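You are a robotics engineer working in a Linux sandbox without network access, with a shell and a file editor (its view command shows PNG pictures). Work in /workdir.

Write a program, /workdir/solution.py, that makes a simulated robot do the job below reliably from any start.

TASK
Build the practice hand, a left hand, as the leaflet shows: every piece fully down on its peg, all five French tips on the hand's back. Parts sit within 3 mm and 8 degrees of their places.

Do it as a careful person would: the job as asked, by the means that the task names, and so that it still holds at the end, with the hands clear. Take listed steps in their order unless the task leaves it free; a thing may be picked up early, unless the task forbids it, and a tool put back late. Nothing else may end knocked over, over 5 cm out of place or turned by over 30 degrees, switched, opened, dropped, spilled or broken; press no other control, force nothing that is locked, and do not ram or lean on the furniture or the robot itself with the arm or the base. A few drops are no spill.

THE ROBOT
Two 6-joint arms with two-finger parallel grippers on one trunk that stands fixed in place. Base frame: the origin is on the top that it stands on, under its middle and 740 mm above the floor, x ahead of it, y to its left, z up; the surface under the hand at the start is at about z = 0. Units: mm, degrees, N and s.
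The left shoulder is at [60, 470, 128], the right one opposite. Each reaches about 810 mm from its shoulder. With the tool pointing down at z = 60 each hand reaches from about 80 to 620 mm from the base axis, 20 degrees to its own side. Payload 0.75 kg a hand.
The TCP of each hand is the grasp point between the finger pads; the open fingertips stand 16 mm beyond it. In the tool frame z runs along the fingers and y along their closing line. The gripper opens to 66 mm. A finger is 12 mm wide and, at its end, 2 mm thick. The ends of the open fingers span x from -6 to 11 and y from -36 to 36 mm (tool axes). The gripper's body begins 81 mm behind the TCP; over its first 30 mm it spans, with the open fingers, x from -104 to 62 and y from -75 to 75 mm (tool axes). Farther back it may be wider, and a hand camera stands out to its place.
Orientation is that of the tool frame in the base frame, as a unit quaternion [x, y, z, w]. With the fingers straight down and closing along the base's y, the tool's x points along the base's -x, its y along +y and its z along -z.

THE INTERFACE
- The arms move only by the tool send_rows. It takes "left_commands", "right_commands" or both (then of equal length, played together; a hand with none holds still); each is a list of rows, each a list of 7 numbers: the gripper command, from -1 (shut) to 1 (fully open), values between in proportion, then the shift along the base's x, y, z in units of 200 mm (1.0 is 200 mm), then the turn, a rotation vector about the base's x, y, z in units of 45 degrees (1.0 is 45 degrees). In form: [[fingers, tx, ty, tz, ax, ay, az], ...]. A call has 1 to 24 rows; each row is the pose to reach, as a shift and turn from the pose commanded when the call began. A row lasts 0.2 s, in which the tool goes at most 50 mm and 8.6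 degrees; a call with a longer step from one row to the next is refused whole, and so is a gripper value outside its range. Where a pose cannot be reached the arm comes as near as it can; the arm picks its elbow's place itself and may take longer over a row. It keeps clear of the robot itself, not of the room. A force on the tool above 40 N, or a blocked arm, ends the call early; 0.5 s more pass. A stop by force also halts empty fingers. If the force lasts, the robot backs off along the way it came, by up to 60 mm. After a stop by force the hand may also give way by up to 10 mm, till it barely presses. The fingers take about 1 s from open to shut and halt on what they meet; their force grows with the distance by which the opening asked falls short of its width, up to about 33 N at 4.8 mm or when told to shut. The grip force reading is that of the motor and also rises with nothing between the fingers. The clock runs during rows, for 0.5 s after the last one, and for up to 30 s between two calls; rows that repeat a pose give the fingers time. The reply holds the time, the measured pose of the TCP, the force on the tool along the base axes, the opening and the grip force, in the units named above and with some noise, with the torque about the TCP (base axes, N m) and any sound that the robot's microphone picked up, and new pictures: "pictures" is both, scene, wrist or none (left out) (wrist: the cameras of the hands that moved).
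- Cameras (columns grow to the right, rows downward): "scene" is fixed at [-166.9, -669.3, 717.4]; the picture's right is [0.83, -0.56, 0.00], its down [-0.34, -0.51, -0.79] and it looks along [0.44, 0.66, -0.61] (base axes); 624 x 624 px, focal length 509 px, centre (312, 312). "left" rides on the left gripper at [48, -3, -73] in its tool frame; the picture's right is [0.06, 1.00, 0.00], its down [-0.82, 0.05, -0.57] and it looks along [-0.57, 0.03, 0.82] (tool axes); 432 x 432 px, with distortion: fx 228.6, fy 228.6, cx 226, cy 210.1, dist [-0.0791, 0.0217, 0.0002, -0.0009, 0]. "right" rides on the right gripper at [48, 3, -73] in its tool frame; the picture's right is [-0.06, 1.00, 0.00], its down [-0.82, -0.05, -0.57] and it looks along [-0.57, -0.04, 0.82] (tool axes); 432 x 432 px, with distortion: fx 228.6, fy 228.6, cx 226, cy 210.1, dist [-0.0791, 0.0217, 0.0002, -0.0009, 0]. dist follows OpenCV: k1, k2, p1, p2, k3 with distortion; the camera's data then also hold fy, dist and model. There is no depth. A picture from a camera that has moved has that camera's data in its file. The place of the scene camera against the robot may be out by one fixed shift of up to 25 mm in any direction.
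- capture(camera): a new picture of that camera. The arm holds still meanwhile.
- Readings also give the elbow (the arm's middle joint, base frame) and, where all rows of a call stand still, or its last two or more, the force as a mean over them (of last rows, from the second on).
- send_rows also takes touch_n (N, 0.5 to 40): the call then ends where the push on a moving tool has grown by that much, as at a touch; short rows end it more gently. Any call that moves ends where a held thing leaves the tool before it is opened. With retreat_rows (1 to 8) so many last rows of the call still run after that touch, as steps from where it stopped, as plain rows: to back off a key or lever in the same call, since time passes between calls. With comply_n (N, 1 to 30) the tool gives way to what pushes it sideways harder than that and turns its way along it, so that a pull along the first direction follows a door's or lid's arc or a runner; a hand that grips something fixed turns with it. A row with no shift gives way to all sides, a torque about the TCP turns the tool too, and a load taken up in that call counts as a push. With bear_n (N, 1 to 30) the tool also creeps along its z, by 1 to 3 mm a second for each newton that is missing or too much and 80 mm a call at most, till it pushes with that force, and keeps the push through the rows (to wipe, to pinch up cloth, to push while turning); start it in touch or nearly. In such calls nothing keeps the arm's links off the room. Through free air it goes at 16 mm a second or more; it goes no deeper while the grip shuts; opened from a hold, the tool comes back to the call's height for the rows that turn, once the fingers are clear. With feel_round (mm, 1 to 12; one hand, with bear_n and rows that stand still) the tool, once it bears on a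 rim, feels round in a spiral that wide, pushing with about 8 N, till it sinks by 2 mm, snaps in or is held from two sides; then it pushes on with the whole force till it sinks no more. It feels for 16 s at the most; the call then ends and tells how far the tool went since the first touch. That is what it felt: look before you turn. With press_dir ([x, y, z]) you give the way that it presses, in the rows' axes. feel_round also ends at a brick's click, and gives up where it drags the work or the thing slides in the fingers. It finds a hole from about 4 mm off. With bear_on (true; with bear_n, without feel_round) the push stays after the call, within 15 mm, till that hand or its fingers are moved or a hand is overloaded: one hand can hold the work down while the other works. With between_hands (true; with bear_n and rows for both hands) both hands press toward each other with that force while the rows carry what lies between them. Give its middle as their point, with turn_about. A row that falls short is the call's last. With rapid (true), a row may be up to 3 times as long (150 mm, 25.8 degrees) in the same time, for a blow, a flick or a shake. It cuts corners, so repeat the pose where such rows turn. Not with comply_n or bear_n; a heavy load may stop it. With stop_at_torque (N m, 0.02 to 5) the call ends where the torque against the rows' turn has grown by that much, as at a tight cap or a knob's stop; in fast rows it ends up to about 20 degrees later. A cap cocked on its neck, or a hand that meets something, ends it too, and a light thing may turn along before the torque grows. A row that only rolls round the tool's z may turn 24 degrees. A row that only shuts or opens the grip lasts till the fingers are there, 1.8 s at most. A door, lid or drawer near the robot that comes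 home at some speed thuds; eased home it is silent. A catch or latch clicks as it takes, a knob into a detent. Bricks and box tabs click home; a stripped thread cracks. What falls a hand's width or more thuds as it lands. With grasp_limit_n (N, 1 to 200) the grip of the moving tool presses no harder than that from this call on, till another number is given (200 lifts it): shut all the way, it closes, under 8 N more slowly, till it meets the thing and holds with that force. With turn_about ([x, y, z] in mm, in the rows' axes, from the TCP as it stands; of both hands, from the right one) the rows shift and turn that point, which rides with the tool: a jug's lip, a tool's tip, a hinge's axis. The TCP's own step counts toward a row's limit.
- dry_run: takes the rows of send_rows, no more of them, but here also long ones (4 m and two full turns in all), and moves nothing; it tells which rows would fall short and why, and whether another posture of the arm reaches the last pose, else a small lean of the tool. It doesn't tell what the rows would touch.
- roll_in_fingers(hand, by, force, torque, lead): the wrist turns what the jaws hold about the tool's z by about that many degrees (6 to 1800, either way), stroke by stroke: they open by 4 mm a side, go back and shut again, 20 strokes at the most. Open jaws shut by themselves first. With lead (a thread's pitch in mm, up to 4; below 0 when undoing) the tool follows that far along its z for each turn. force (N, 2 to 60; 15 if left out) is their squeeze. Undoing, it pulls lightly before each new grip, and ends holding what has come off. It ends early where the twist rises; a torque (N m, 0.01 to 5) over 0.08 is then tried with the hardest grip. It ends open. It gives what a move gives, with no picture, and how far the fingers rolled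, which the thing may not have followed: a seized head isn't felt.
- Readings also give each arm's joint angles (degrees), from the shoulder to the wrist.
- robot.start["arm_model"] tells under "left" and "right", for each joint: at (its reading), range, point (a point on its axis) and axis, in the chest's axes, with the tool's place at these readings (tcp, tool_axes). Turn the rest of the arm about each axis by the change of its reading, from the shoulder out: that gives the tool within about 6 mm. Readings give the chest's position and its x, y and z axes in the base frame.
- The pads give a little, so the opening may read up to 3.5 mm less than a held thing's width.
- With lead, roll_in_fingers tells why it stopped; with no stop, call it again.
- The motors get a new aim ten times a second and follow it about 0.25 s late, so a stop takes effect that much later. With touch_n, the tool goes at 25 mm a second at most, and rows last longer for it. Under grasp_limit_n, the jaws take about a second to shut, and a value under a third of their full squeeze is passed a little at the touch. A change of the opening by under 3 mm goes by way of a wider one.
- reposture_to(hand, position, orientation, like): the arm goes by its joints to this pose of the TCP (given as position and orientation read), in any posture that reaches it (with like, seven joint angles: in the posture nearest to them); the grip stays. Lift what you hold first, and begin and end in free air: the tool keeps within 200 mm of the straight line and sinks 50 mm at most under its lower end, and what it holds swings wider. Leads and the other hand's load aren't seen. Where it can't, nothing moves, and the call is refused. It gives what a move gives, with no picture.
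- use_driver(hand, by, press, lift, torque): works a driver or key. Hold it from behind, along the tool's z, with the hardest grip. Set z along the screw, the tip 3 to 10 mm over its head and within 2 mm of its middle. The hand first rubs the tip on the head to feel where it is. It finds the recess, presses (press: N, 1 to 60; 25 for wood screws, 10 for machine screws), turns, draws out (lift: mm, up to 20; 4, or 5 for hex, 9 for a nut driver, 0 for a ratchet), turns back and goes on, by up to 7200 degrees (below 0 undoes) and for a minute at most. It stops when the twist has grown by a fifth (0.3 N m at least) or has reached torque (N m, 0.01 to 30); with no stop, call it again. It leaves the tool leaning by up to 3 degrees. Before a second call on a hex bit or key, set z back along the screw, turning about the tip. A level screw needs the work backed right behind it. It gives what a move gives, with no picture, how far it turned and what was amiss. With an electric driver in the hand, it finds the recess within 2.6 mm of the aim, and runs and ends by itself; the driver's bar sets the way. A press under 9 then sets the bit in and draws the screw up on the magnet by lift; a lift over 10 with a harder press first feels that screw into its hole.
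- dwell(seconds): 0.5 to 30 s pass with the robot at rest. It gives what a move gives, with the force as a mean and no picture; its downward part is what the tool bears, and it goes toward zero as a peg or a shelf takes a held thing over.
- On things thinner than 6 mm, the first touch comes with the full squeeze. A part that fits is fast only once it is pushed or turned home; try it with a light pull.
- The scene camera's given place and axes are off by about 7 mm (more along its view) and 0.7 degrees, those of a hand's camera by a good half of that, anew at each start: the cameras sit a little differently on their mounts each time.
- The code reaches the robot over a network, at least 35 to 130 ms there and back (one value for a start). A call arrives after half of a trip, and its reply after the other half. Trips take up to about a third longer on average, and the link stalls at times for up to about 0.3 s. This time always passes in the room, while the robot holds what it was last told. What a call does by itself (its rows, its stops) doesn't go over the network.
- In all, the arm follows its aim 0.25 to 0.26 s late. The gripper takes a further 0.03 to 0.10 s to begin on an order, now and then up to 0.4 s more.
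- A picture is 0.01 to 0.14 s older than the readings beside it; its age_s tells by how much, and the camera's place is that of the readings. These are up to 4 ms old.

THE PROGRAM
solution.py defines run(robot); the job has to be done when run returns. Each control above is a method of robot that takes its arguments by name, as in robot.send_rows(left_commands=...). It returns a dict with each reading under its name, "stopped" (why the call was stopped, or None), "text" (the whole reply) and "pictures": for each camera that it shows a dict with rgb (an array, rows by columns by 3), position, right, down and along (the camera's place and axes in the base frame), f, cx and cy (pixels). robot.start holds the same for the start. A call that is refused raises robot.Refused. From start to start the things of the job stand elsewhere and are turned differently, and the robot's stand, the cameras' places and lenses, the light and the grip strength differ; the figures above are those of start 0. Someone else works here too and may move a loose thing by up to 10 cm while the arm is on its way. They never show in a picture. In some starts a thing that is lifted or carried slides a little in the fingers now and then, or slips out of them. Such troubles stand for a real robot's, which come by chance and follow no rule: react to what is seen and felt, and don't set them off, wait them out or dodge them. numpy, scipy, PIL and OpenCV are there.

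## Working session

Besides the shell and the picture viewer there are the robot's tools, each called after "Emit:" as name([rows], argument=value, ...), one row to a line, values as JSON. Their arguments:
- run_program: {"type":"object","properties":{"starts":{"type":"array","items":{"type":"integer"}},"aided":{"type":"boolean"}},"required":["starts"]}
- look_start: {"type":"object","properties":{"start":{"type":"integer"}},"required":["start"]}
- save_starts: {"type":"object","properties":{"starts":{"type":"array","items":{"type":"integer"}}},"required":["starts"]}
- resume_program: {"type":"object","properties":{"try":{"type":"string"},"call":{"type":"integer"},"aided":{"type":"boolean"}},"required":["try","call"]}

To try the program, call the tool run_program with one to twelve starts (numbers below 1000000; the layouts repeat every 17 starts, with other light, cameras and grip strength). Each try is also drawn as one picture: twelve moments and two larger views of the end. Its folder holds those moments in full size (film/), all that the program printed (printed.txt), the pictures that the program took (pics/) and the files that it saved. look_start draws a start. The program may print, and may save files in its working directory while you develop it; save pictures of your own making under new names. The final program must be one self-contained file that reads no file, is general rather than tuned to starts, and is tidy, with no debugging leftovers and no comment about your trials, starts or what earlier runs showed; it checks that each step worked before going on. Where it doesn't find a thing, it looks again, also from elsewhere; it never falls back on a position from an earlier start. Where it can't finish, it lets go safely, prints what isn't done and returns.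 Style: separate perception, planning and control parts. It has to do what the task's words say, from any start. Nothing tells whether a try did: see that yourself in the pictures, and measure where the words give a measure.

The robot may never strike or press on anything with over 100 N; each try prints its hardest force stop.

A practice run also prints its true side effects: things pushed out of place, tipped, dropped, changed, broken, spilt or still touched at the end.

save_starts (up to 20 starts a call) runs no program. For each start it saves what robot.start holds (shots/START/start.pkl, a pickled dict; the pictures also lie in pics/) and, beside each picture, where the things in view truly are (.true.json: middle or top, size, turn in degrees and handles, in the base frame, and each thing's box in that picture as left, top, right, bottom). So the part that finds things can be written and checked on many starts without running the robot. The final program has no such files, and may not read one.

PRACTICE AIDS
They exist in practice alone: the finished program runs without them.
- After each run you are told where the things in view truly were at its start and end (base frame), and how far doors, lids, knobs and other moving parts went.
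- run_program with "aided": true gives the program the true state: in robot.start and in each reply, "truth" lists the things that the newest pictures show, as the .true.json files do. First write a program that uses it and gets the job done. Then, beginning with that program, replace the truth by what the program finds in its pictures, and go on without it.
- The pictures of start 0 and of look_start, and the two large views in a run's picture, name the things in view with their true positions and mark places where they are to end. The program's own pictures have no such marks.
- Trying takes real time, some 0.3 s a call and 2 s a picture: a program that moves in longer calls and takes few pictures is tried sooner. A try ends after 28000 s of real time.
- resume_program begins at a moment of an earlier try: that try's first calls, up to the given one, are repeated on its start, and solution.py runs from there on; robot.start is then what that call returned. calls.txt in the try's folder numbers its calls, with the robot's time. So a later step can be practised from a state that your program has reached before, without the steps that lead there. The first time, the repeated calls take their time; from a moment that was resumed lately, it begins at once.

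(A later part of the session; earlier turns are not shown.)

Emit:
run_program(starts=[9,3,34,51,6,18,22,31,32,29,24,19], aided=true)

```text
start 9: the program ran to its end; ended at 2472 s after 1484 calls; force stops 0; side effects: none; picture: runs/027_start9/film.png
truly, at the start (base frame, mm): wrist piece middle [308.0, -123.0, 37.0], turned 78.0 degrees; gold cuff middle [130.0, -157.0, 12.0], turned -25.0 degrees; palm piece middle [353.0, -247.0, 56.0], turned 103.0 degrees; long finger joint middle [345.0, 347.0, 9.0], turned 11.0 degrees; short finger joint middle [269.0, 228.0, 22.0], turned -23.0 degrees; fingertip middle [296.0, 131.0, 22.0], turned 131.0 degrees; long finger joint middle [250.0, 184.0, 30.0], turned -87.0 degrees; short finger joint middle [119.0, 364.0, 16.0], turned 69.0 degrees; fingertip middle [197.0, 145.0, 22.0], turned 113.0 degrees; long finger joint middle [397.0, -123.0, 30.0], turned 51.0 degrees; short finger joint middle [468.0, 319.0, 16.0], turned 139.0 degrees; fingertip middle [301.0, 84.0, 22.0], turned -174.0 degrees; long finger joint middle [153.0, 161.0, 30.0], turned -170.0 degrees; short finger joint middle [416.0, 229.0, 22.0], turned -114.0 degrees; fingertip middle [151.0, -28.0, 22.0], turned 171.0 degrees; thumb joint middle [226.0, -122.0, 26.0], turned -64.0 degrees
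truly, at the end (base frame, mm): wrist piece middle [325.0, -10.0, 55.0], turned 90.0 degrees; gold cuff middle [325.0, -8.0, 30.0], turned -91.0 degrees; palm piece middle [325.0, -20.0, 118.0], turned -90.0 degrees; long finger joint middle [325.0, -46.0, 174.0], turned -89.0 degrees; short finger joint middle [325.0, -49.0, 203.0], turned 91.0 degrees; fingertip middle [325.0, 38.0, 213.0], turned -88.0 degrees; long finger joint middle [325.0, -21.0, 180.0], turned 89.0 degrees; short finger joint middle [325.0, -21.0, 208.0], turned 89.0 degrees; fingertip middle [325.0, -52.0, 223.0], turned -88.0 degrees; long finger joint middle [326.0, 29.0, 165.0], turned -90.0 degrees; short finger joint middle [325.0, 5.0, 204.0], turned 94.0 degrees; fingertip middle [325.0, -22.0, 228.0], turned -92.0 degrees; long finger joint middle [325.0, 4.0, 175.0], turned -89.0 degrees; short finger joint middle [325.0, 35.0, 193.0], turned -89.0 degrees; fingertip middle [325.0, 6.0, 224.0], turned -86.0 degrees; thumb joint middle [325.0, -73.0, 130.0], turned -90.0 degrees
palm: the palm is no longer there
palm: the palm is no longer there
palm: the palm is no longer there
middle finger's long joint: the long joint does not go on
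ring finger's short joint: the short joint does not go on
The practice hand is built.
cpu 239

start 3: the program ran to its end; ended at 1745 s after 935 calls; force stops 0; side effects: none; picture: runs/027_start3/film.png
truly, at the start (base frame, mm): wrist piece middle [235.0, -145.0, 37.0], turned -90.0 degrees; gold cuff middle [155.0, -314.0, 12.0], turned -177.0 degrees; palm piece middle [294.0, -247.0, 56.0], turned 57.0 degrees; long finger joint middle [115.0, 189.0, 30.0], turned -40.0 degrees; short finger joint middle [174.0, 74.0, 22.0], turned 142.0 degrees; fingertip middle [242.0, 412.0, 16.0], turned 17.0 degrees; long finger joint middle [364.0, 84.0, 30.0], turned 14.0 degrees; short finger joint middle [87.0, -72.0, 22.0], turned -75.0 degrees; fingertip middle [34.0, 181.0, 8.0], turned -95.0 degrees; long finger joint middle [194.0, 208.0, 30.0], turned -107.0 degrees; short finger joint middle [31.0, 255.0, 8.0], turned 99.0 degrees; fingertip middle [247.0, 336.0, 8.0], turned -176.0 degrees; long finger joint middle [278.0, 231.0, 30.0], turned -90.0 degrees; short finger joint middle [171.0, -225.0, 22.0], turned -137.0 degrees; fingertip middle [95.0, 14.0, 22.0], turned 36.0 degrees; thumb joint middle [197.0, 134.0, 26.0], turned -49.0 degrees
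truly, at the end (base frame, mm): wrist piece middle [275.0, -10.0, 55.0], turned -89.0 degrees; gold cuff middle [275.0, -8.0, 30.0], turned -90.0 degrees; palm piece middle [275.0, -20.0, 118.0], turned -89.0 degrees; long finger joint middle [276.0, -45.0, 174.0], turned 89.0 degrees; short finger joint middle [274.0, 5.0, 204.0], turned -89.0 degrees; fingertip middle [274.0, 6.0, 224.0], turned -89.0 degrees; long finger joint middle [274.0, 29.0, 165.0], turned 91.0 degrees; short finger joint middle [274.0, 35.0, 193.0], turned -89.0 degrees; fingertip middle [275.0, -22.0, 228.0], turned -90.0 degrees; long finger joint middle [275.0, 4.0, 175.0], turned 91.0 degrees; short finger joint middle [276.0, -49.0, 203.0], turned -94.0 degrees; fingertip middle [276.0, -51.0, 223.0], turned -96.0 degrees; long finger joint middle [275.0, -21.0, 179.0], turned 91.0 degrees; short finger joint middle [275.0, -22.0, 208.0], turned -89.0 degrees; fingertip middle [273.0, 38.0, 213.0], turned -89.0 degrees; thumb joint middle [276.0, -74.0, 130.0], turned 91.0 degrees
The practice hand is built.
cpu 146

start 34: the program ran to its end; ended at 1721 s after 969 calls; force stops 0; side effects: none; picture: runs/027_start34/film.png
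truly, at the start (base frame, mm): wrist piece middle [278.0, -154.0, 37.0], turned 104.0 degrees; gold cuff middle [110.0, -168.0, 12.0], turned 102.0 degrees; palm piece middle [438.0, -290.0, 14.0], turned -91.0 degrees; long finger joint middle [133.0, 217.0, 30.0], turned -114.0 degrees; short finger joint middle [103.0, 144.0, 22.0], turned -138.0 degrees; fingertip middle [129.0, 0.0, 22.0], turned -22.0 degrees; long finger joint middle [277.0, 123.0, 30.0], turned 0.0 degrees; short finger joint middle [77.0, 274.0, 22.0], turned -171.0 degrees; fingertip middle [136.0, -73.0, 22.0], turned -47.0 degrees; long finger joint middle [204.0, 371.0, 24.0], turned -155.0 degrees; short finger joint middle [64.0, 118.0, 22.0], turned 24.0 degrees; fingertip middle [251.0, 392.0, 16.0], turned 44.0 degrees; long finger joint middle [298.0, 344.0, 9.0], turned -1.0 degrees; short finger joint middle [36.0, 170.0, 16.0], turned -162.0 degrees; fingertip middle [188.0, -46.0, 22.0], turned 23.0 degrees; thumb joint middle [176.0, 21.0, 26.0], turned -127.0 degrees
truly, at the end (base frame, mm): wrist piece middle [275.0, -10.0, 55.0], turned 90.0 degrees; gold cuff middle [276.0, -9.0, 30.0], turned 89.0 degrees; palm piece middle [275.0, -20.0, 118.0], turned -89.0 degrees; long finger joint middle [274.0, 3.0, 175.0], turned 92.0 degrees; short finger joint middle [275.0, -21.0, 208.0], turned -90.0 degrees; fingertip middle [275.0, -22.0, 228.0], turned -91.0 degrees; long finger joint middle [274.0, 29.0, 165.0], turned -88.0 degrees; short finger joint middle [276.0, -49.0, 203.0], turned -88.0 degrees; fingertip middle [274.0, 6.0, 224.0], turned -89.0 degrees; long finger joint middle [275.0, -21.0, 179.0], turned -90.0 degrees; short finger joint middle [274.0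, 35.0, 193.0], turned 91.0 degrees; fingertip middle [275.0, -52.0, 223.0], turned -88.0 degrees; long finger joint middle [276.0, -46.0, 174.0], turned 92.0 degrees; short finger joint middle [274.0, 5.0, 204.0], turned 92.0 degrees; fingertip middle [273.0, 38.0, 213.0], turned -91.0 degrees; thumb joint middle [277.0, -73.0, 130.0], turned 91.0 degrees
The practice hand is built.
cpu 160

start 51: the program ran to its end; ended at 1666 s after 962 calls; force stops 0; side effects: none; picture: runs/027_start51/film.png
truly, at the start (base frame, mm): wrist piece middle [278.0, -154.0, 37.0], turned 104.0 degrees; gold cuff middle [110.0, -168.0, 12.0], turned 102.0 degrees; palm piece middle [438.0, -290.0, 14.0], turned -91.0 degrees; long finger joint middle [133.0, 217.0, 30.0], turned -114.0 degrees; short finger joint middle [103.0, 144.0, 22.0], turned -138.0 degrees; fingertip middle [129.0, 0.0, 22.0], turned -22.0 degrees; long finger joint middle [277.0, 123.0, 30.0], turned 0.0 degrees; fingertip middle [136.0, -73.0, 22.0], turned -47.0 degrees; long finger joint middle [204.0, 371.0, 24.0], turned -155.0 degrees; short finger joint middle [64.0, 118.0, 22.0], turned 24.0 degrees; fingertip middle [251.0, 392.0, 16.0], turned 44.0 degrees; long finger joint middle [298.0, 344.0, 9.0], turned -1.0 degrees; fingertip middle [188.0, -46.0, 22.0], turned 23.0 degrees; thumb joint middle [176.0, 21.0, 26.0], turned -127.0 degrees; thumb tip middle [131.0, -286.0, 24.0], turned 97.0 degrees; pink towel middle [262.0, -479.0, 27.0], its own corners [[210.0, -387.0, 3.0], [299.0, -482.0, 3.0], [182.0, -566.0, 6.0], [318.0, -366.0, 3.0]], 21% lying open
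truly, at the end (base frame, mm): wrist piece middle [275.0, -10.0, 55.0], turned 90.0 degrees; gold cuff middle [274.0, -11.0, 30.0], turned 90.0 degrees; palm piece middle [275.0, -20.0, 118.0], turned -89.0 degrees; long finger joint middle [275.0, 4.0, 175.0], turned 91.0 degrees; short finger joint middle [275.0, 34.0, 193.0], turned -89.0 degrees; fingertip middle [274.0, 38.0, 213.0], turned -87.0 degrees; long finger joint middle [275.0, 29.0, 165.0], turned -89.0 degrees; short finger joint middle [276.0, -49.0, 203.0], turned -88.0 degrees; fingertip middle [275.0, 6.0, 224.0], turned -89.0 degrees; long finger joint middle [275.0, -21.0, 179.0], turned -89.0 degrees; short finger joint middle [275.0, 5.0, 204.0], turned 91.0 degrees; fingertip middle [276.0, -51.0, 223.0], turned -88.0 degrees; long finger joint middle [276.0, -45.0, 174.0], turned 91.0 degrees; short finger joint middle [276.0, -22.0, 208.0], turned 91.0 degrees; fingertip middle [275.0, -23.0, 228.0], turned -89.0 degrees; thumb joint middle [276.0, -73.0, 130.0], turned 91.0 degrees
The practice hand is built.
cpu 155

start 6: the program ran to its end; ended at 1917 s after 1164 calls; force stops 0; side effects: none; picture: runs/027_start6/film.png
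truly, at the start (base frame, mm): wrist piece middle [285.0, -145.0, 37.0], turned -90.0 degrees; gold cuff middle [236.0, -240.0, 12.0], turned 89.0 degrees; palm piece middle [366.0, -270.0, 56.0], turned -66.0 degrees; long finger joint middle [243.0, 154.0, 30.0], turned -71.0 degrees; short finger joint middle [208.0, 57.0, 22.0], turned 110.0 degrees; fingertip middle [317.0, 214.0, 22.0], turned 162.0 degrees; long finger joint middle [410.0, 299.0, 30.0], turned -154.0 degrees; short finger joint middle [410.0, 121.0, 22.0], turned -159.0 degrees; fingertip middle [323.0, 352.0, 16.0], turned -59.0 degrees; long finger joint middle [416.0, 50.0, 30.0], turned -96.0 degrees; short finger joint middle [221.0, -88.0, 22.0], turned 124.0 degrees; fingertip middle [377.0, 171.0, 22.0], turned -4.0 degrees; long finger joint middle [218.0, 356.0, 24.0], turned 94.0 degrees; short finger joint middle [201.0, -4.0, 22.0], turned 12.0 degrees; fingertip middle [136.0, -35.0, 22.0], turned 103.0 degrees; thumb joint middle [402.0, -150.0, 26.0], turned -30.0 degrees
truly, at the end (base frame, mm): wrist piece middle [325.0, -10.0, 55.0], turned -90.0 degrees; gold cuff middle [326.0, -9.0, 30.0], turned -90.0 degrees; palm piece middle [326.0, -20.0, 118.0], turned -89.0 degrees; long finger joint middle [326.0, -20.0, 180.0], turned -89.0 degrees; short finger joint middle [325.0, 5.0, 204.0], turned 89.0 degrees; fingertip middle [324.0, 38.0, 213.0], turned -88.0 degrees; long finger joint middle [325.0, 4.0, 175.0], turned 90.0 degrees; short finger joint middle [326.0, -21.0, 208.0], turned 91.0 degrees; fingertip middle [326.0, -52.0, 223.0], turned -90.0 degrees; long finger joint middle [325.0, 29.0, 165.0], turned 91.0 degrees; short finger joint middle [326.0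, -49.0, 203.0], turned -89.0 degrees; fingertip middle [325.0, 7.0, 224.0], turned -92.0 degrees; long finger joint middle [326.0, -45.0, 174.0], turned -89.0 degrees; short finger joint middle [325.0, 35.0, 193.0], turned 91.0 degrees; fingertip middle [325.0, -21.0, 228.0], turned -89.0 degrees; thumb joint middle [326.0, -73.0, 130.0], turned -90.0 degrees
wrist piece: the right arm was stopped: stopped in row 8 (right hand): the held thing left the tool; the commanded pose is now the measured one
middle finger's short joint: the short joint does not go on
The practice hand is built.
cpu 168

start 18: the program ran to its end; ended at 1886 s after 1240 calls; force stops 0; side effects: none; picture: runs/027_start18/film.png
truly, at the start (base frame, mm): wrist piece middle [300.0, -127.0, 37.0], turned -87.0 degrees; gold cuff middle [217.0, -206.0, 12.0], turned -101.0 degrees; palm piece middle [325.0, -252.0, 56.0], turned -90.0 degrees; long finger joint middle [415.0, 187.0, 30.0], turned 5.0 degrees; short finger joint middle [315.0, 171.0, 22.0], turned 175.0 degrees; fingertip middle [167.0, 125.0, 22.0], turned 135.0 degrees; long finger joint middle [120.0, 171.0, 30.0], turned 70.0 degrees; short finger joint middle [446.0, 315.0, 16.0], turned -177.0 degrees; fingertip middle [376.0, 127.0, 22.0], turned -96.0 degrees; long finger joint middle [178.0, -54.0, 30.0], turned 151.0 degrees; short finger joint middle [197.0, -96.0, 22.0], turned -128.0 degrees; fingertip middle [187.0, 78.0, 22.0], turned 114.0 degrees; long finger joint middle [113.0, 249.0, 30.0], turned -131.0 degrees; short finger joint middle [451.0, 352.0, 8.0], turned -91.0 degrees; fingertip middle [334.0, 309.0, 22.0], turned -97.0 degrees; thumb joint middle [139.0, -121.0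, 26.0], turned -43.0 degrees
truly, at the end (base frame, mm): wrist piece middle [325.0, 40.0, 55.0], turned -89.0 degrees; gold cuff middle [326.0, 41.0, 30.0], turned -91.0 degrees; palm piece middle [326.0, 30.0, 118.0], turned -87.0 degrees; long finger joint middle [323.0, 79.0, 165.0], turned 93.0 degrees; short finger joint middle [325.0, 55.0, 204.0], turned 93.0 degrees; fingertip middle [326.0, 27.0, 228.0], turned -85.0 degrees; long finger joint middle [325.0, 53.0, 175.0], turned 93.0 degrees; short finger joint middle [323.0, 84.0, 193.0], turned 92.0 degrees; fingertip middle [324.0, 56.0, 224.0], turned -85.0 degrees; long finger joint middle [326.0, 29.0, 179.0], turned 95.0 degrees; short finger joint middle [326.0, 28.0, 208.0], turned -85.0 degrees; fingertip middle [322.0, 88.0, 213.0], turned -88.0 degrees; long finger joint middle [327.0, 4.0, 174.0], turned 95.0 degrees; short finger joint middle [327.0, 1.0, 203.0], turned 91.0 degrees; fingertip middle [327.0, -2.0, 223.0], turned -89.0 degrees; thumb joint middle [328.0, -23.0, 130.0], turned -87.0 degrees
little finger's long joint: the long joint does not go on
The practice hand is built.
cpu 167

start 22: the program ran to its end; ended at 2040 s after 1141 calls; force stops 0; side effects: none; picture: runs/027_start22/film.png
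truly, at the start (base frame, mm): wrist piece middle [280.0, -128.0, 37.0], turned -121.0 degrees; gold cuff middle [58.0, -240.0, 12.0], turned 159.0 degrees; palm piece middle [351.0, -292.0, 56.0], turned 136.0 degrees; long finger joint middle [270.0, 124.0, 30.0], turned -39.0 degrees; short finger joint middle [177.0, -51.0, 22.0], turned -26.0 degrees; fingertip middle [102.0, 24.0, 22.0], turned 29.0 degrees; long finger joint middle [172.0, 261.0, 30.0], turned -26.0 degrees; short finger joint middle [182.0, 76.0, 22.0], turned 106.0 degrees; fingertip middle [82.0, -16.0, 22.0], turned 53.0 degrees; long finger joint middle [208.0, 344.0, 9.0], turned -176.0 degrees; short finger joint middle [349.0, 354.0, 16.0], turned 80.0 degrees; fingertip middle [101.0, 152.0, 22.0], turned 29.0 degrees; long finger joint middle [104.0, 211.0, 30.0], turned 141.0 degrees; short finger joint middle [181.0, -159.0, 22.0], turned -142.0 degrees; fingertip middle [180.0, -100.0, 22.0], turned 69.0 degrees; thumb joint middle [193.0, 134.0, 26.0], turned 70.0 degrees
truly, at the end (base frame, mm): wrist piece middle [275.0, -10.0, 55.0], turned -90.0 degrees; gold cuff middle [275.0, -9.0, 30.0], turned 90.0 degrees; palm piece middle [275.0, -20.0, 118.0], turned -89.0 degrees; long finger joint middle [275.0, 29.0, 165.0], turned -89.0 degrees; short finger joint middle [274.0, 35.0, 193.0], turned 91.0 degrees; fingertip middle [275.0, -22.0, 228.0], turned -94.0 degrees; long finger joint middle [275.0, 4.0, 175.0], turned 91.0 degrees; short finger joint middle [275.0, 5.0, 204.0], turned 91.0 degrees; fingertip middle [274.0, 38.0, 213.0], turned -91.0 degrees; long finger joint middle [276.0, -46.0, 174.0], turned -89.0 degrees; short finger joint middle [275.0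, -49.0, 203.0], turned -89.0 degrees; fingertip middle [275.0, -52.0, 223.0], turned -88.0 degrees; long finger joint middle [275.0, -21.0, 179.0], turned -92.0 degrees; short finger joint middle [275.0, -21.0, 208.0], turned 88.0 degrees; fingertip middle [275.0, 7.0, 224.0], turned -89.0 degrees; thumb joint middle [276.0, -73.0, 130.0], turned -89.0 degrees
palm: the palm is no longer there
palm: the wrist piece is not seen in its place
index fingertip: the fingertip sits badly in the jaws
The practice hand is built.
cpu 235

start 31: the program ran to its end; ended at 1926 s after 1068 calls; force stops 0; side effects: none; picture: runs/027_start31/film.png
truly, at the start (base frame, mm): wrist piece middle [279.0, -150.0, 37.0], turned -11.0 degrees; gold cuff middle [106.0, -297.0, 12.0], turned 99.0 degrees; palm piece middle [311.0, -323.0, 56.0], turned -171.0 degrees; long finger joint middle [145.0, 40.0, 30.0], turned -3.0 degrees; short finger joint middle [34.0, 180.0, 8.0], turned 81.0 degrees; fingertip middle [155.0, 336.0, 8.0], turned -180.0 degrees; long finger joint middle [274.0, 165.0, 30.0], turned 43.0 degrees; short finger joint middle [191.0, 167.0, 22.0], turned 102.0 degrees; fingertip middle [363.0, -19.0, 22.0], turned 27.0 degrees; long finger joint middle [268.0, 388.0, 24.0], turned -180.0 degrees; short finger joint middle [357.0, 279.0, 22.0], turned 43.0 degrees; fingertip middle [214.0, 320.0, 22.0], turned -19.0 degrees; long finger joint middle [200.0, 278.0, 30.0], turned -90.0 degrees; short finger joint middle [30.0, -108.0, 8.0], turned -94.0 degrees; fingertip middle [109.0, 25.0, 22.0], turned -54.0 degrees; thumb joint middle [101.0, 133.0, 26.0], turned 123.0 degrees
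truly, at the end (base frame, mm): wrist piece middle [275.0, -10.0, 55.0], turned 90.0 degrees; gold cuff middle [274.0, -10.0, 30.0], turned 89.0 degrees; palm piece middle [275.0, -20.0, 118.0], turned -90.0 degrees; long finger joint middle [275.0, 4.0, 175.0], turned -88.0 degrees; short finger joint middle [275.0, -22.0, 208.0], turned 92.0 degrees; fingertip middle [275.0, -51.0, 223.0], turned -92.0 degrees; long finger joint middle [275.0, -21.0, 179.0], turned -89.0 degrees; short finger joint middle [275.0, 34.0, 193.0], turned 91.0 degrees; fingertip middle [275.0, -23.0, 228.0], turned -88.0 degrees; long finger joint middle [275.0, 29.0, 165.0], turned 91.0 degrees; short finger joint middle [275.0, 5.0, 204.0], turned 92.0 degrees; fingertip middle [275.0, 38.0, 213.0], turned -89.0 degrees; long finger joint middle [275.0, -45.0, 174.0], turned 91.0 degrees; short finger joint middle [275.0, -49.0, 203.0], turned -89.0 degrees; fingertip middle [274.0, 7.0, 224.0], turned -89.0 degrees; thumb joint middle [275.0, -73.0, 130.0], turned -90.0 degrees
index fingertip: the right arm finds no way
The practice hand is built.
cpu 182

start 32: the program ran to its end; ended at 1682 s after 988 calls; force stops 0; side effects: none; picture: runs/027_start32/film.png
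truly, at the start (base frame, mm): wrist piece middle [158.0, -7.0, 37.0], turned 176.0 degrees; gold cuff middle [208.0, -130.0, 12.0], turned -100.0 degrees; palm piece middle [320.0, -165.0, 56.0], turned -90.0 degrees; long finger joint middle [313.0, 180.0, 30.0], turned -89.0 degrees; short finger joint middle [350.0, 337.0, 22.0], turned -45.0 degrees; fingertip middle [334.0, 454.0, 16.0], turned 82.0 degrees; long finger joint middle [354.0, 281.0, 30.0], turned -117.0 degrees; short finger joint middle [138.0, 111.0, 22.0], turned 56.0 degrees; fingertip middle [110.0, 227.0, 22.0], turned -80.0 degrees; long finger joint middle [91.0, 343.0, 30.0], turned 83.0 degrees; short finger joint middle [288.0, 422.0, 16.0], turned -156.0 degrees; fingertip middle [98.0, -122.0, 22.0], turned -119.0 degrees; long finger joint middle [189.0, 250.0, 30.0], turned 63.0 degrees; short finger joint middle [212.0, -60.0, 22.0], turned 142.0 degrees; fingertip middle [387.0, 416.0, 16.0], turned 15.0 degrees; thumb joint middle [85.0, -264.0, 26.0], turned 84.0 degrees
truly, at the end (base frame, mm): wrist piece middle [275.0, 40.0, 55.0], turned 91.0 degrees; gold cuff middle [276.0, 41.0, 30.0], turned -92.0 degrees; palm piece middle [275.0, 30.0, 118.0], turned -89.0 degrees; long finger joint middle [275.0, 79.0, 165.0], turned -89.0 degrees; short finger joint middle [275.0, 29.0, 208.0], turned -89.0 degrees; fingertip middle [275.0, 89.0, 213.0], turned -89.0 degrees; long finger joint middle [275.0, 54.0, 175.0], turned -89.0 degrees; short finger joint middle [274.0, 55.0, 204.0], turned 91.0 degrees; fingertip middle [275.0, -2.0, 223.0], turned -90.0 degrees; long finger joint middle [275.0, 4.0, 174.0], turned -90.0 degrees; short finger joint middle [275.0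, 1.0, 203.0], turned -90.0 degrees; fingertip middle [274.0, 28.0, 228.0], turned -89.0 degrees; long finger joint middle [275.0, 29.0, 179.0], turned -90.0 degrees; short finger joint middle [275.0, 85.0, 193.0], turned 91.0 degrees; fingertip middle [274.0, 56.0, 224.0], turned -89.0 degrees; thumb joint middle [276.0, -23.0, 130.0], turned 91.0 degrees
The practice hand is built.
cpu 141

start 29: the program ran to its end; ended at 2533 s after 1424 calls; force stops 0; side effects: none; picture: runs/027_start29/film.png
truly, at the start (base frame, mm): wrist piece middle [269.0, -142.0, 37.0], turned -113.0 degrees; gold cuff middle [36.0, -237.0, 9.0], turned -69.0 degrees; palm piece middle [342.0, -287.0, 56.0], turned -123.0 degrees; long finger joint middle [389.0, 317.0, 24.0], turned 164.0 degrees; short finger joint middle [145.0, 348.0, 16.0], turned -12.0 degrees; fingertip middle [133.0, 58.0, 22.0], turned -180.0 degrees; long finger joint middle [190.0, 100.0, 30.0], turned -161.0 degrees; short finger joint middle [187.0, -120.0, 22.0], turned 75.0 degrees; fingertip middle [429.0, 261.0, 16.0], turned 160.0 degrees; long finger joint middle [359.0, 85.0, 30.0], turned 0.0 degrees; short finger joint middle [291.0, 353.0, 16.0], turned 130.0 degrees; fingertip middle [134.0, -73.0, 22.0], turned -128.0 degrees; long finger joint middle [370.0, 387.0, 24.0], turned -165.0 degrees; short finger joint middle [69.0, 212.0, 22.0], turned -57.0 degrees; fingertip middle [176.0, 186.0, 22.0], turned 34.0 degrees; thumb joint middle [183.0, -59.0, 26.0], turned -140.0 degrees
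truly, at the end (base frame, mm): wrist piece middle [275.0, -10.0, 55.0], turned -89.0 degrees; gold cuff middle [276.0, -9.0, 30.0], turned -90.0 degrees; palm piece middle [276.0, -19.0, 118.0], turned -89.0 degrees; long finger joint middle [276.0, -45.0, 174.0], turned -89.0 degrees; short finger joint middle [276.0, -21.0, 208.0], turned -89.0 degrees; fingertip middle [275.0, 6.0, 224.0], turned -89.0 degrees; long finger joint middle [275.0, 4.0, 175.0], turned 91.0 degrees; short finger joint middle [275.0, 34.0, 193.0], turned 91.0 degrees; fingertip middle [274.0, 38.0, 214.0], turned -89.0 degrees; long finger joint middle [276.0, -20.0, 179.0], turned -89.0 degrees; short finger joint middle [276.0, -48.0, 203.0], turned -90.0 degrees; fingertip middle [275.0, -22.0, 228.0], turned -89.0 degrees; long finger joint middle [275.0, 29.0, 165.0], turned 91.0 degrees; short finger joint middle [275.0, 5.0, 204.0], turned 91.0 degrees; fingertip middle [276.0, -51.0, 223.0], turned -91.0 degrees; thumb joint middle [276.0, -73.0, 130.0], turned 91.0 degrees
middle finger's short joint: the short joint does not go on
middle fingertip: the fingertip did not stay on
middle fingertip: the middle finger's short joint is not seen in its place
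middle fingertip: the middle finger's short joint is not seen in its place
Not done: the middle finger's short joint is not on; the middle fingertip is not on
cpu 235

start 24: the program ran to its end; ended at 1932 s after 1053 calls; force stops 0; side effects: none; picture: runs/027_start24/film.png
truly, at the start (base frame, mm): wrist piece middle [300.0, -135.0, 37.0], turned -133.0 degrees; gold cuff middle [181.0, -314.0, 12.0], turned 169.0 degrees; palm piece middle [329.0, -276.0, 56.0], turned -15.0 degrees; long finger joint middle [163.0, 19.0, 30.0], turned 77.0 degrees; short finger joint middle [277.0, 143.0, 22.0], turned -57.0 degrees; fingertip middle [136.0, 186.0, 22.0], turned -72.0 degrees; long finger joint middle [250.0, 238.0, 30.0], turned -35.0 degrees; short finger joint middle [142.0, 349.0, 8.0], turned 8.0 degrees; fingertip middle [102.0, 248.0, 22.0], turned -109.0 degrees; long finger joint middle [461.0, 329.0, 24.0], turned 89.0 degrees; short finger joint middle [261.0, 394.0, 16.0], turned 124.0 degrees; fingertip middle [87.0, -47.0, 22.0], turned -9.0 degrees; long finger joint middle [230.0, -187.0, 30.0], turned -162.0 degrees; short finger joint middle [63.0, 236.0, 22.0], turned 27.0 degrees; fingertip middle [20.0, 201.0, 7.0], turned 124.0 degrees; thumb joint middle [186.0, 117.0, 26.0], turned 157.0 degrees
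truly, at the end (base frame, mm): wrist piece middle [275.0, -10.0, 55.0], turned -90.0 degrees; gold cuff middle [275.0, -9.0, 30.0], turned -90.0 degrees; palm piece middle [275.0, -19.0, 118.0], turned -90.0 degrees; long finger joint middle [275.0, -20.0, 180.0], turned 90.0 degrees; short finger joint middle [275.0, 35.0, 193.0], turned -89.0 degrees; fingertip middle [275.0, 7.0, 224.0], turned -89.0 degrees; long finger joint middle [275.0, -45.0, 174.0], turned 91.0 degrees; short finger joint middle [276.0, -48.0, 203.0], turned 91.0 degrees; fingertip middle [275.0, -21.0, 228.0], turned -91.0 degrees; long finger joint middle [275.0, 29.0, 165.0], turned -90.0 degrees; short finger joint middle [275.0, -21.0, 208.0], turned 90.0 degrees; fingertip middle [274.0, 39.0, 213.0], turned -91.0 degrees; long finger joint middle [275.0, 4.0, 175.0], turned -90.0 degrees; short finger joint middle [275.0, 6.0, 204.0], turned -88.0 degrees; fingertip middle [275.0, -51.0, 223.0], turned -91.0 degrees; thumb joint middle [276.0, -73.0, 130.0], turned -90.0 degrees
middle finger's short joint: the short joint sits badly in the jaws
The practice hand is built.
cpu 161

start 19: the program ran to its end; ended at 1756 s after 1076 calls; force stops 0; side effects: none; picture: runs/027_start19/film.png
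truly, at the start (base frame, mm): wrist piece middle [335.0, -95.0, 37.0], turned -90.0 degrees; gold cuff middle [283.0, -229.0, 12.0], turned -112.0 degrees; palm piece middle [408.0, -188.0, 56.0], turned -38.0 degrees; long finger joint middle [270.0, 407.0, 24.0], turned 43.0 degrees; short finger joint middle [251.0, 43.0, 22.0], turned -63.0 degrees; fingertip middle [463.0, 235.0, 22.0], turned 82.0 degrees; long finger joint middle [444.0, 182.0, 30.0], turned -159.0 degrees; short finger joint middle [406.0, 352.0, 22.0], turned 158.0 degrees; fingertip middle [177.0, 358.0, 22.0], turned -83.0 degrees; long finger joint middle [199.0, 166.0, 30.0], turned 163.0 degrees; short finger joint middle [454.0, 397.0, 16.0], turned 83.0 degrees; fingertip middle [422.0, 139.0, 22.0], turned -166.0 degrees; long finger joint middle [367.0, 305.0, 30.0], turned 161.0 degrees; short finger joint middle [170.0, 229.0, 22.0], turned 64.0 degrees; fingertip middle [405.0, -73.0, 22.0], turned -180.0 degrees; thumb joint middle [174.0, -111.0, 26.0], turned -175.0 degrees
truly, at the end (base frame, mm): wrist piece middle [375.0, 40.0, 55.0], turned -90.0 degrees; gold cuff middle [374.0, 40.0, 30.0], turned 90.0 degrees; palm piece middle [376.0, 30.0, 118.0], turned -88.0 degrees; long finger joint middle [376.0, 5.0, 174.0], turned -88.0 degrees; short finger joint middle [375.0, 55.0, 204.0], turned -91.0 degrees; fingertip middle [374.0, 88.0, 213.0], turned -90.0 degrees; long finger joint middle [374.0, 79.0, 165.0], turned 92.0 degrees; short finger joint middle [377.0, 1.0, 203.0], turned -88.0 degrees; fingertip middle [376.0, 28.0, 228.0], turned -89.0 degrees; long finger joint middle [375.0, 54.0, 175.0], turned 92.0 degrees; short finger joint middle [376.0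, 29.0, 208.0], turned -89.0 degrees; fingertip middle [375.0, 56.0, 224.0], turned -91.0 degrees; long finger joint middle [376.0, 29.0, 179.0], turned -90.0 degrees; short finger joint middle [374.0, 85.0, 193.0], turned 92.0 degrees; fingertip middle [377.0, -2.0, 223.0], turned -90.0 degrees; thumb joint middle [377.0, -23.0, 130.0], turned -89.0 degrees
index finger's long joint: the long joint sits badly in the jaws
ring finger's short joint: the short joint is no longer there
The practice hand is built.
cpu 145
```

```bash
cd /workdir && wc -l src/*.py && cat solution.py && python dev/summ.py -b '027*' | cut -c1-220 | head -150
```

```text
   146 src/a_geometry.py
   169 src/b_models.py
   181 src/c_tracing.py
   202 src/d_belief.py
   117 src/e_world.py
   321 src/f_finding.py
   212 src/g_space.py
    51 src/h_looks.py
   264 src/i_grasps.py
   200 src/k_control.py
   297 src/m_moves.py
   112 src/n_scout.py
   236 src/p_job.py
  2508 total
import sys; sys.path.insert(0,'/workdir/dev')
from dbg import *
drive(globals(),2900)
027_start18 21 gates 35
  [12] cuff cuff  216 -206 11  right 1.6 seat g g g g L(0.3,-0.6,0.71)
  [54] little long long 414 188 26  left 0.6 seat 5g 5g !TROUBLE long joint does not go on [324. 80. 196.] D(-0.9,3.1,-0.9,1.1,0.1)
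  [127] little short short 446 316 13  left 0.9 seat H(-0.7,0.2,2.4,-0.0,-1.0,12.5) g L(0.3,0.1,0.85)
  [149] middle short short 196 -96 20  left 0.9 seat H(-1.6,0.1,0.1,2.5,0.3,6.1) g L(-0.0,1.0,0.82)
  [166] index short short 206 -0 14 False left 2.7  H(-1.1,0.1,1.1,-7.0,-2.9,-7.6) D
  [248]!REVIEW 4 n=17 min 0.61
027_start19 23 gates 23
  [30]!NOPLAN palm [ 414. -188. 51.]
  [89] index long long 276 407 21  left 2.0 seat H(-0.1,0.1,2.1,6.1,-1.4,-9.2) !TROUBLE long joint sits badly in jaws [383. 12. 218.] D
  [118] ring short short 412 352 19  left 1.2 seat !TROUBLE short joint is no longer there [406. 354. 72.]
  [154] thumb tip thumb tip  208 -169 21  right 1.2 seat 5g L(0.5,0.4,0.64)
  [225]!REVIEW 4 n=17 min 0.61
027_start22 25 gates 19
  [25] palm palm  388 -285 15 False right 5.7 False !TROUBLE palm is no longer there [ 427. -305. 62.] !gone: wrist piece [ 294. -281. 26.] [0.24 0.17] !gone: palm [ 386. -284. 16.] [0.12]
  [35]!NOPLAN palm [ 386. -284. 16.]
  [40] palm palm  341 -297 52  right 0.5 seat !TROUBLE wrist piece is not seen in its place [267. -7. 164.] D
  [48]!REVIEW 4 n=2 min 0.70
  [220] index fingertip fingertip  93 150 19  left 2.6 seat !TROUBLE fingertip sits badly in jaws [267. -50. 272.] D
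  [238]!REVIEW 4 n=17 min 0.47
027_start24 23 gates 21
  [120] middle short short 264 395 13  left 1.3 seat H(-0.1,-0.1,1.1,-4.7,-0.9,13.9) !TROUBLE short joint sits badly in jaws [277. -10. 258.] D
  [194] middle fingertip fingertip 104 249 19  left 0.8  D(-0.4,0.7,3.8,-0.7,0.4)
  [228]!REVIEW 4 n=17 min 0.67
027_start29 25 gates 30
  [114] middle short short 149 351 13  left 1.8 seat 5g 5g !TROUBLE short joint does not go on [276. -15. 238.] D
  [197] middle fingertip fingertip 135 -70 18  right 0.8 seat g g g L(-8.6,-2.3,0.31) !TROUBLE fingertip did not stay on [272. -29. 253.]
  [214] middle fingertip fingertip 180 187 18  left 1.2 seat !TROUBLE middle finger's short joint is not seen in its place [276. -17. 267.] D
  [222]!REVIEW 4 n=15 min 0.58
  [223] middle fingertip fingertip 167 -77 18  right 1.1 seat !TROUBLE middle finger's short joint is not seen in its place [275. -19. 259.] !no way [80. 43. 56. -2. 75. -8.] [ 75. 45. 61. -1. 113. 7.] [21, -11] !STOP  1
  [232]!REVIEW 4 n=15 min 0.11
  [234] index fingertip fingertip 156 99 13 False left 0.5 False H(-1.2,-0.1,-0.4,7.2,-4.4,2.4) D
  [257]!REVIEW 4 n=15 min 0.50
027_start3 21 gates 17
  [191] index fingertip fingertip 253 333 7 False left 3.5  D(0.8,-1.5,6.5,-0.2,-0.0)
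  [208]!REVIEW 4 n=17 min 0.65
027_start31 25 gates 19
  [52] little long long 263 391 21  left 0.7 seat H(-0.6,0.3,-0.8,-0.3,-1.4,11.4) g L(-0.0,-1.0,0.81)
  [120]!NOPLAN short joint [ 31. -108. 8.]
  [127] middle short short 121 92 19  right 0.6 seat H(-0.3,-0.1,-4.0,-1.2,0.2,-7.2) g L(-0.2,-2.2,0.87)
  [138]!NOPLAN short joint [ 29. -67. 8.]
  [209] index fingertip fingertip 260 192 13 False right 2.5  H(-1.9,-0.1,0.8,-9.7,-2.3,5.5) !no way [ 80. 52. 54. -38. 42. 52.] [35. 27. 99. 23. 95. 30.] [18, -12] !TROUBLE right arm finds no way [254. 183. 47.] D
  [226]!REVIEW 4 n=17 min 0.57
027_start32 18 gates 27
  [28] palm palm  318 -166 51  right 0.6 seat 5g L(0.1,0.0,0.84)
  [176] ring fingertip fingertip 384 414 12  left 0.7 seat H(-0.1,-0.1,1.7,0.7,-1.1,6.1) g L(0.2,0.5,0.74)
  [209]!REVIEW 4 n=17 min 0.59
027_start34 21 gates 19
  [212]!REVIEW 4 n=17 min 0.63
027_start51 21 gates 19
  [24] palm palm  437 -290 14 False right 1.7 False D(0.5,0.6,-3.1,1.0,-0.6)
  [73] ring long long 136 217 27  left 0.8 seat H(0.4,-0.0,1.5,1.5,1.2,6.6) g L(-0.4,-1.6,0.79)
  [84] middle long long 208 372 21  left 0.9 seat g L(-0.6,-1.5,0.73) !gone: fingertip [256. 392. 13.] [0.]
  [95] index long long 302 340 9 False left 2.6  H(0.6,0.0,0.3,-6.0,1.4,6.7) D
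  [211]!REVIEW 4 n=17 min 0.63
027_start6 21 gates 29
  [1] wrist piece wrist piece  291 -146 30  right 0.5 seat !STOP  8 (right hand): held thing left tool; commanded pose is now measured one !TROUBLE right arm was stopped:  8 (right hand): held thing left tool; commanded 
  [125] middle short short 415 120 19  left 1.8 seat 5g 5g !TROUBLE short joint does not go on [330. -15. 241.] D
  [236]!REVIEW 4 n=17 min 0.48
027_start9 27 gates 39
  [28] palm palm  317 -256 21 False right 2.5 False !TROUBLE palm is no longer there [ 346. -301. 71.]
  [31] palm palm  340 -199 22 False left 4.2  !TROUBLE palm is no longer there [ 352. -124. 72.]
  [41] palm palm  172 -241 21 False right 1.1  !TROUBLE palm is no longer there [ 241. -210. 63.] !gone: thumb tip [ 131. -193. 21.] [0.08 0. 0. ] !gone: wrist piece [ 184. -323. 26.] [0.21 0.25]
  [96] middle long long 248 186 26  left 1.3 seat 5g 5g !TROUBLE long joint does not go on [322. -20. 211.] D
  [163] ring short short 465 320 13  left 1.1 seat 5g 5g !TROUBLE short joint does not go on [322. 8. 237.] D
  [202] middle short short 117 366 13  left 3.6  D(-0.0,1.9,3.0,0.3,0.5)
  [285]!REVIEW 4 n=17 min 0.67
```

```bash
cd /workdir && cat src/p_job.py
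```

```text
# ========================================================================================= the job


class Seat:
    """The place of a piece on the one below it, which is given by its seat."""

    def __init__(self, name, kind, below, place, depth, rise=38.0):
        self.name, self.kind, self.below, self.place, self.depth, self.rise = name, kind, below, place, depth, rise
        self.piece, self.tries, self.sweeps = None, 0, 0

    @property
    def parent(self):
        return self.below.piece

    @property
    def pose(self):
        return (self.parent or self.below).pose @ self.place

    @property
    def ideal(self):
        """The pose that it would have if no peg had any play."""
        return self.below.ideal @ self.place if self.below else self.piece.pose

    def twist(self, pose):
        """The angle about the peg from the ideal pose, or from that turned round."""
        return wrap(yaw_of(inverse(self.ideal) @ pose), np.pi)

    def fill(self, piece):
        self.piece = piece
        if gap_between(self.place, piece.local)[1] > 90 * DEG:
            piece.turn_round()

    def fault(self):
        """What is wrong here, if anything."""
        if self.piece is None:
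            return "is not on"
        far, angle = gap_between(self.place, self.piece.local)
        return "does not sit right" if far > 3 or max(angle, abs(self.twist(self.piece.pose))) > 8 * DEG else None


def leaflet_seats(stand):
    """The seats in the leaflet's order."""
    base, fingers = Seat("base", "stand", None, None, 0), ("little", "ring", "middle", "index")
    base.piece = stand
    wrist = Seat("wrist piece", "wrist piece", base, shift(z=18), 18, 45)
    cuff = Seat("cuff", "cuff", base, shift(z=17.8), 0, 85)
    palm = Seat("palm", "palm", wrist, shift(z=44), 18, 45)
    thumb = Seat("thumb joint", "thumb joint", palm, THUMB_ROOT, 12)
    longs = [Seat(f"{name} finger's long joint", "long joint", palm, place, 11) for name, place in zip(fingers, KNUCKLES)]
    shorts = [Seat(f"{name} finger's short joint", "short joint", below, shift(z=36), 11) for name, below in zip(fingers, longs)]
    tips = [Seat(f"{name} fingertip", "fingertip", below, shift(z=21), 11) for name, below in zip(fingers, shorts)]
    return [wrist, cuff, palm, thumb, *longs, *shorts, Seat("thumb tip", "thumb tip", thumb, shift(z=28), 12), *tips]


class Job:
    """Decides what to do next, and deals with what goes wrong."""
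    TRIES_A_SEAT, SWEEPS_A_SEAT, SECONDS = 24, 3, 7000

    def __init__(self, robot):
        self.world = World(robot.start)
        self.workers = {hand: Worker(robot, self.world, hand) for hand in HANDS}
        self.scout = Scout(robot, self.world, self.workers)
        self.seats, self.astray, self.transfer, self.shaken = [], [], None, False

    def empty_seats(self):
        return [seat for seat in self.seats if seat.piece is None]

    def fresh_look(self, piece):
        """What stands in a loose piece's place, seen from close by; or None."""
        place, found = piece.middle, self.scout.inspect(piece)
        if found is None and len(self.world.loose()) < len(self.empty_seats()):
            self.astray.append(place)
        return found

    def find(self, seat):
        """A loose piece for this seat, freshly looked at; or None, after a step of the search for one."""
        loose, kind = self.world.loose(), seat.kind
        pieces = [piece for piece in loose if piece.kind == kind]
        spare = [piece for piece in loose if sum(other.kind == piece.kind for other in loose) >
                 sum(empty.kind == piece.kind for empty in self.empty_seats())]
        doubtful = [piece for piece in spare if not piece.inspected]
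        if self.astray:
            self.scout.search(self.astray.pop())
        elif pieces:
            found = self.fresh_look(min(pieces, key=lambda piece: (piece.failures // 2, not piece.under_way, not stands(piece.pose))))
            return found if found and found.kind == kind else None
        elif doubtful:
            self.fresh_look(min(doubtful, key=lambda piece: stands(piece.pose)))
        else:
            seat.sweeps += 1
            self.scout.search_everywhere()
        return None

    def move(self, piece, transfer, seat=None):
        """Carries out a transfer. If that fails, the hand is freed again."""
        log("MOVE", seat and seat.name, piece.kind, piece.middle.round(), stands(piece.pose), transfer.hand, f"{transfer.cost:.1f}", "seat" if transfer.end.seat else stands(transfer.end.pose))  #dbg
        worker, piece.under_way, self.transfer = self.scout.alone(transfer.hand), seat is not None, transfer
        station = transfer.start
        try:
            worker.take(piece, transfer)
            station = transfer.end
            if transfer.end.seat:
                Fitting(worker, self.workers[OTHER[worker.hand]], seat, transfer).carry_out()
            else:
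                worker.put_down(transfer)
        except Trouble as trouble:
            print(f"{seat.name if seat else piece.kind}: {trouble}")
            log("    TROUBLE", trouble, worker.tool.pose[:3, 3].round())  #dbg
            piece.failures += 1
            self.world.setbacks[transfer.hand].append(station.pose @ transfer.grasp.pose)
            self.shaken = isinstance(trouble, Shaken)
            self.free_hand(piece, isinstance(trouble, Lost))
        finally:
            if seat and piece.parent is seat.parent and piece in self.world.things:
                seat.fill(piece)

    def free_hand(self, piece, lost):
        """Puts down what the hand still grips, draws it back and notes where to look for a lost piece."""
        transfer, worker = self.transfer, self.workers[self.transfer.hand]
        worker.arm.fingers(worker.arm.asked)
        if worker.grips():
            worker.lift_off(transfer.end)
            with contextlib.suppress(Trouble):
                self.scout.alone(worker.hand)
            refuge = None if lost else Planner(self.world, piece).refuge(worker.hand, transfer.grasp.slipped(piece))
            for way, sure in ((refuge, True), (refuge, False), (transfer.undone(), False)):
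                if way and worker.grips():
                    with contextlib.suppress(Trouble):
                        worker.put_down(way, sure)
        if lost or worker.held:
            self.astray.append(piece.middle)
            self.world.remove(piece)
        if worker.arm.asked == 0 or Space(self.world, worker.hand).room(worker.arm.joints, worker.arm.opening) < 15:
            worker.arm.fingers(max(worker.arm.asked, transfer.openings[0]))
            with contextlib.suppress(Trouble):
                worker.back_off()

    def set_aside(self, piece):
        """Moves a loose piece to a free spot, if it can."""
        piece = self.fresh_look(piece)
        transfer = piece and Planner(self.world, piece).aside(self.empty_seats())
        if transfer:
            self.move(piece, transfer)

    def shove(self, piece):
        """Pushes a piece toward the open table, if it can."""
        transfer = Planner(self.world, piece).shove()
        if transfer:
            log("SHOVE", piece.kind, piece.middle.round(), transfer.hand, (transfer.end.pose - piece.pose)[:2, 3].round(), f"{transfer.cost:.1f}")  #dbg
            self.scout.alone(transfer.hand).shove(transfer)
            piece.put(None, blend(piece.pose, transfer.end.pose, 0.7), spread(5, 0, 0, 10))

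    def hemmed_in(self):
        """A loose piece that the growing hand would put out of reach; or None."""
        for piece in self.world.loose():
            seats = self.empty_seats()
            last = max([0] + [n for n, seat in enumerate(seats) if seat.kind == piece.kind])
            if last and piece.failures < 3 and np.linalg.norm((piece.pose - self.world.stand.pose)[:2, 3]) < 200:
                if not Planner(self.world, piece, seats[:last]).can_take() and Planner(self.world, piece).can_take():
                    return piece
        return None

    def advance(self, seat):
        """Brings a piece onto the seat, or a step nearer to it."""
        piece = self.hemmed_in()
        if piece:
            piece.failures += 1
            return self.set_aside(piece)
        piece = self.find(seat)
        transfer = piece and Planner(self.world, piece).to_seat(seat)
        if transfer:
            self.move(piece, transfer, seat)
        elif piece:
            log("NOPLAN", piece.kind, piece.middle.round())  #dbg
            piece.failures += 2
            near = [other for other in self.world.loose() if other is not piece and np.linalg.norm(other.middle - piece.middle) < 110]
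            if near and piece.failures < 5:
                self.set_aside(min(near, key=lambda other: np.linalg.norm(other.middle - piece.middle)))
            else:
                self.shove(piece)
        return None

    def review(self):
        """Looks over the hand, and empties the seats whose pieces are not seen on them."""
        world, filled = self.world, [seat for seat in self.seats if seat.piece]
        views = self.scout.look_at_hand(world.stand)
        world.stand.loosen(spread(3, 0, 0, 4) * self.shaken)
        world.rattle(0.6)
        world.check(views, COARSE if self.shaken else MEDIUM)
        self.shaken = False
        keep(views)  #dbg
        log("REVIEW", len(views), *[f"{agreement(views, seat.piece):.2f}" for seat in filled])  #dbg
        log("TWIST", *[f"{seat.twist(seat.piece.pose) / DEG:.0f}" for seat in filled])  #dbg
        for seat in filled if len(views) > 1 else ():
            if seat.parent is None or agreement(views, seat.piece) < 0.2:
                world.remove(seat.piece)
                seat.piece = None

    def next_seat(self):
        """The first empty seat that is not given up; or None."""
        return next((seat for seat in self.empty_seats()
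                     if seat.parent and seat.tries < self.TRIES_A_SEAT and seat.sweeps < self.SWEEPS_A_SEAT), None)

    def build(self):
        self.scout.survey()
        self.seats = leaflet_seats(self.world.stand)
        while self.next_seat() and max(worker.arm.reply["clock"] for worker in self.workers.values()) < self.SECONDS:
            seat = self.next_seat()
            seat.tries += 1
            try:
                self.advance(seat)
                if self.shaken or not self.next_seat():
                    self.review()
            except Trouble as trouble:
                print(f"{seat.name}: {trouble}")
                log("    TROUBLE2", trouble)  #dbg
                self.world.forget_views()

    def finish(self):
        """Leaves both hands open and clear, and says what is not done."""
        for worker in self.workers.values():
            if worker.held:
                self.free_hand(worker.held, False)
            with contextlib.suppress(Trouble):
                worker.go(worker.home, OPEN)
        faults = [f"the {seat.name} {seat.fault()}" for seat in self.seats if seat.fault()]
        print("The practice hand is built." if self.seats and not faults else "Not done: " + ("; ".join(faults) or "the whole hand"))


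def run(robot):
    job = Job(robot)
    try:
        job.build()
    except (Trouble, np.linalg.LinAlgError, ValueError) as trouble:
        print(f"Giving up: {trouble}")
    job.finish()
```

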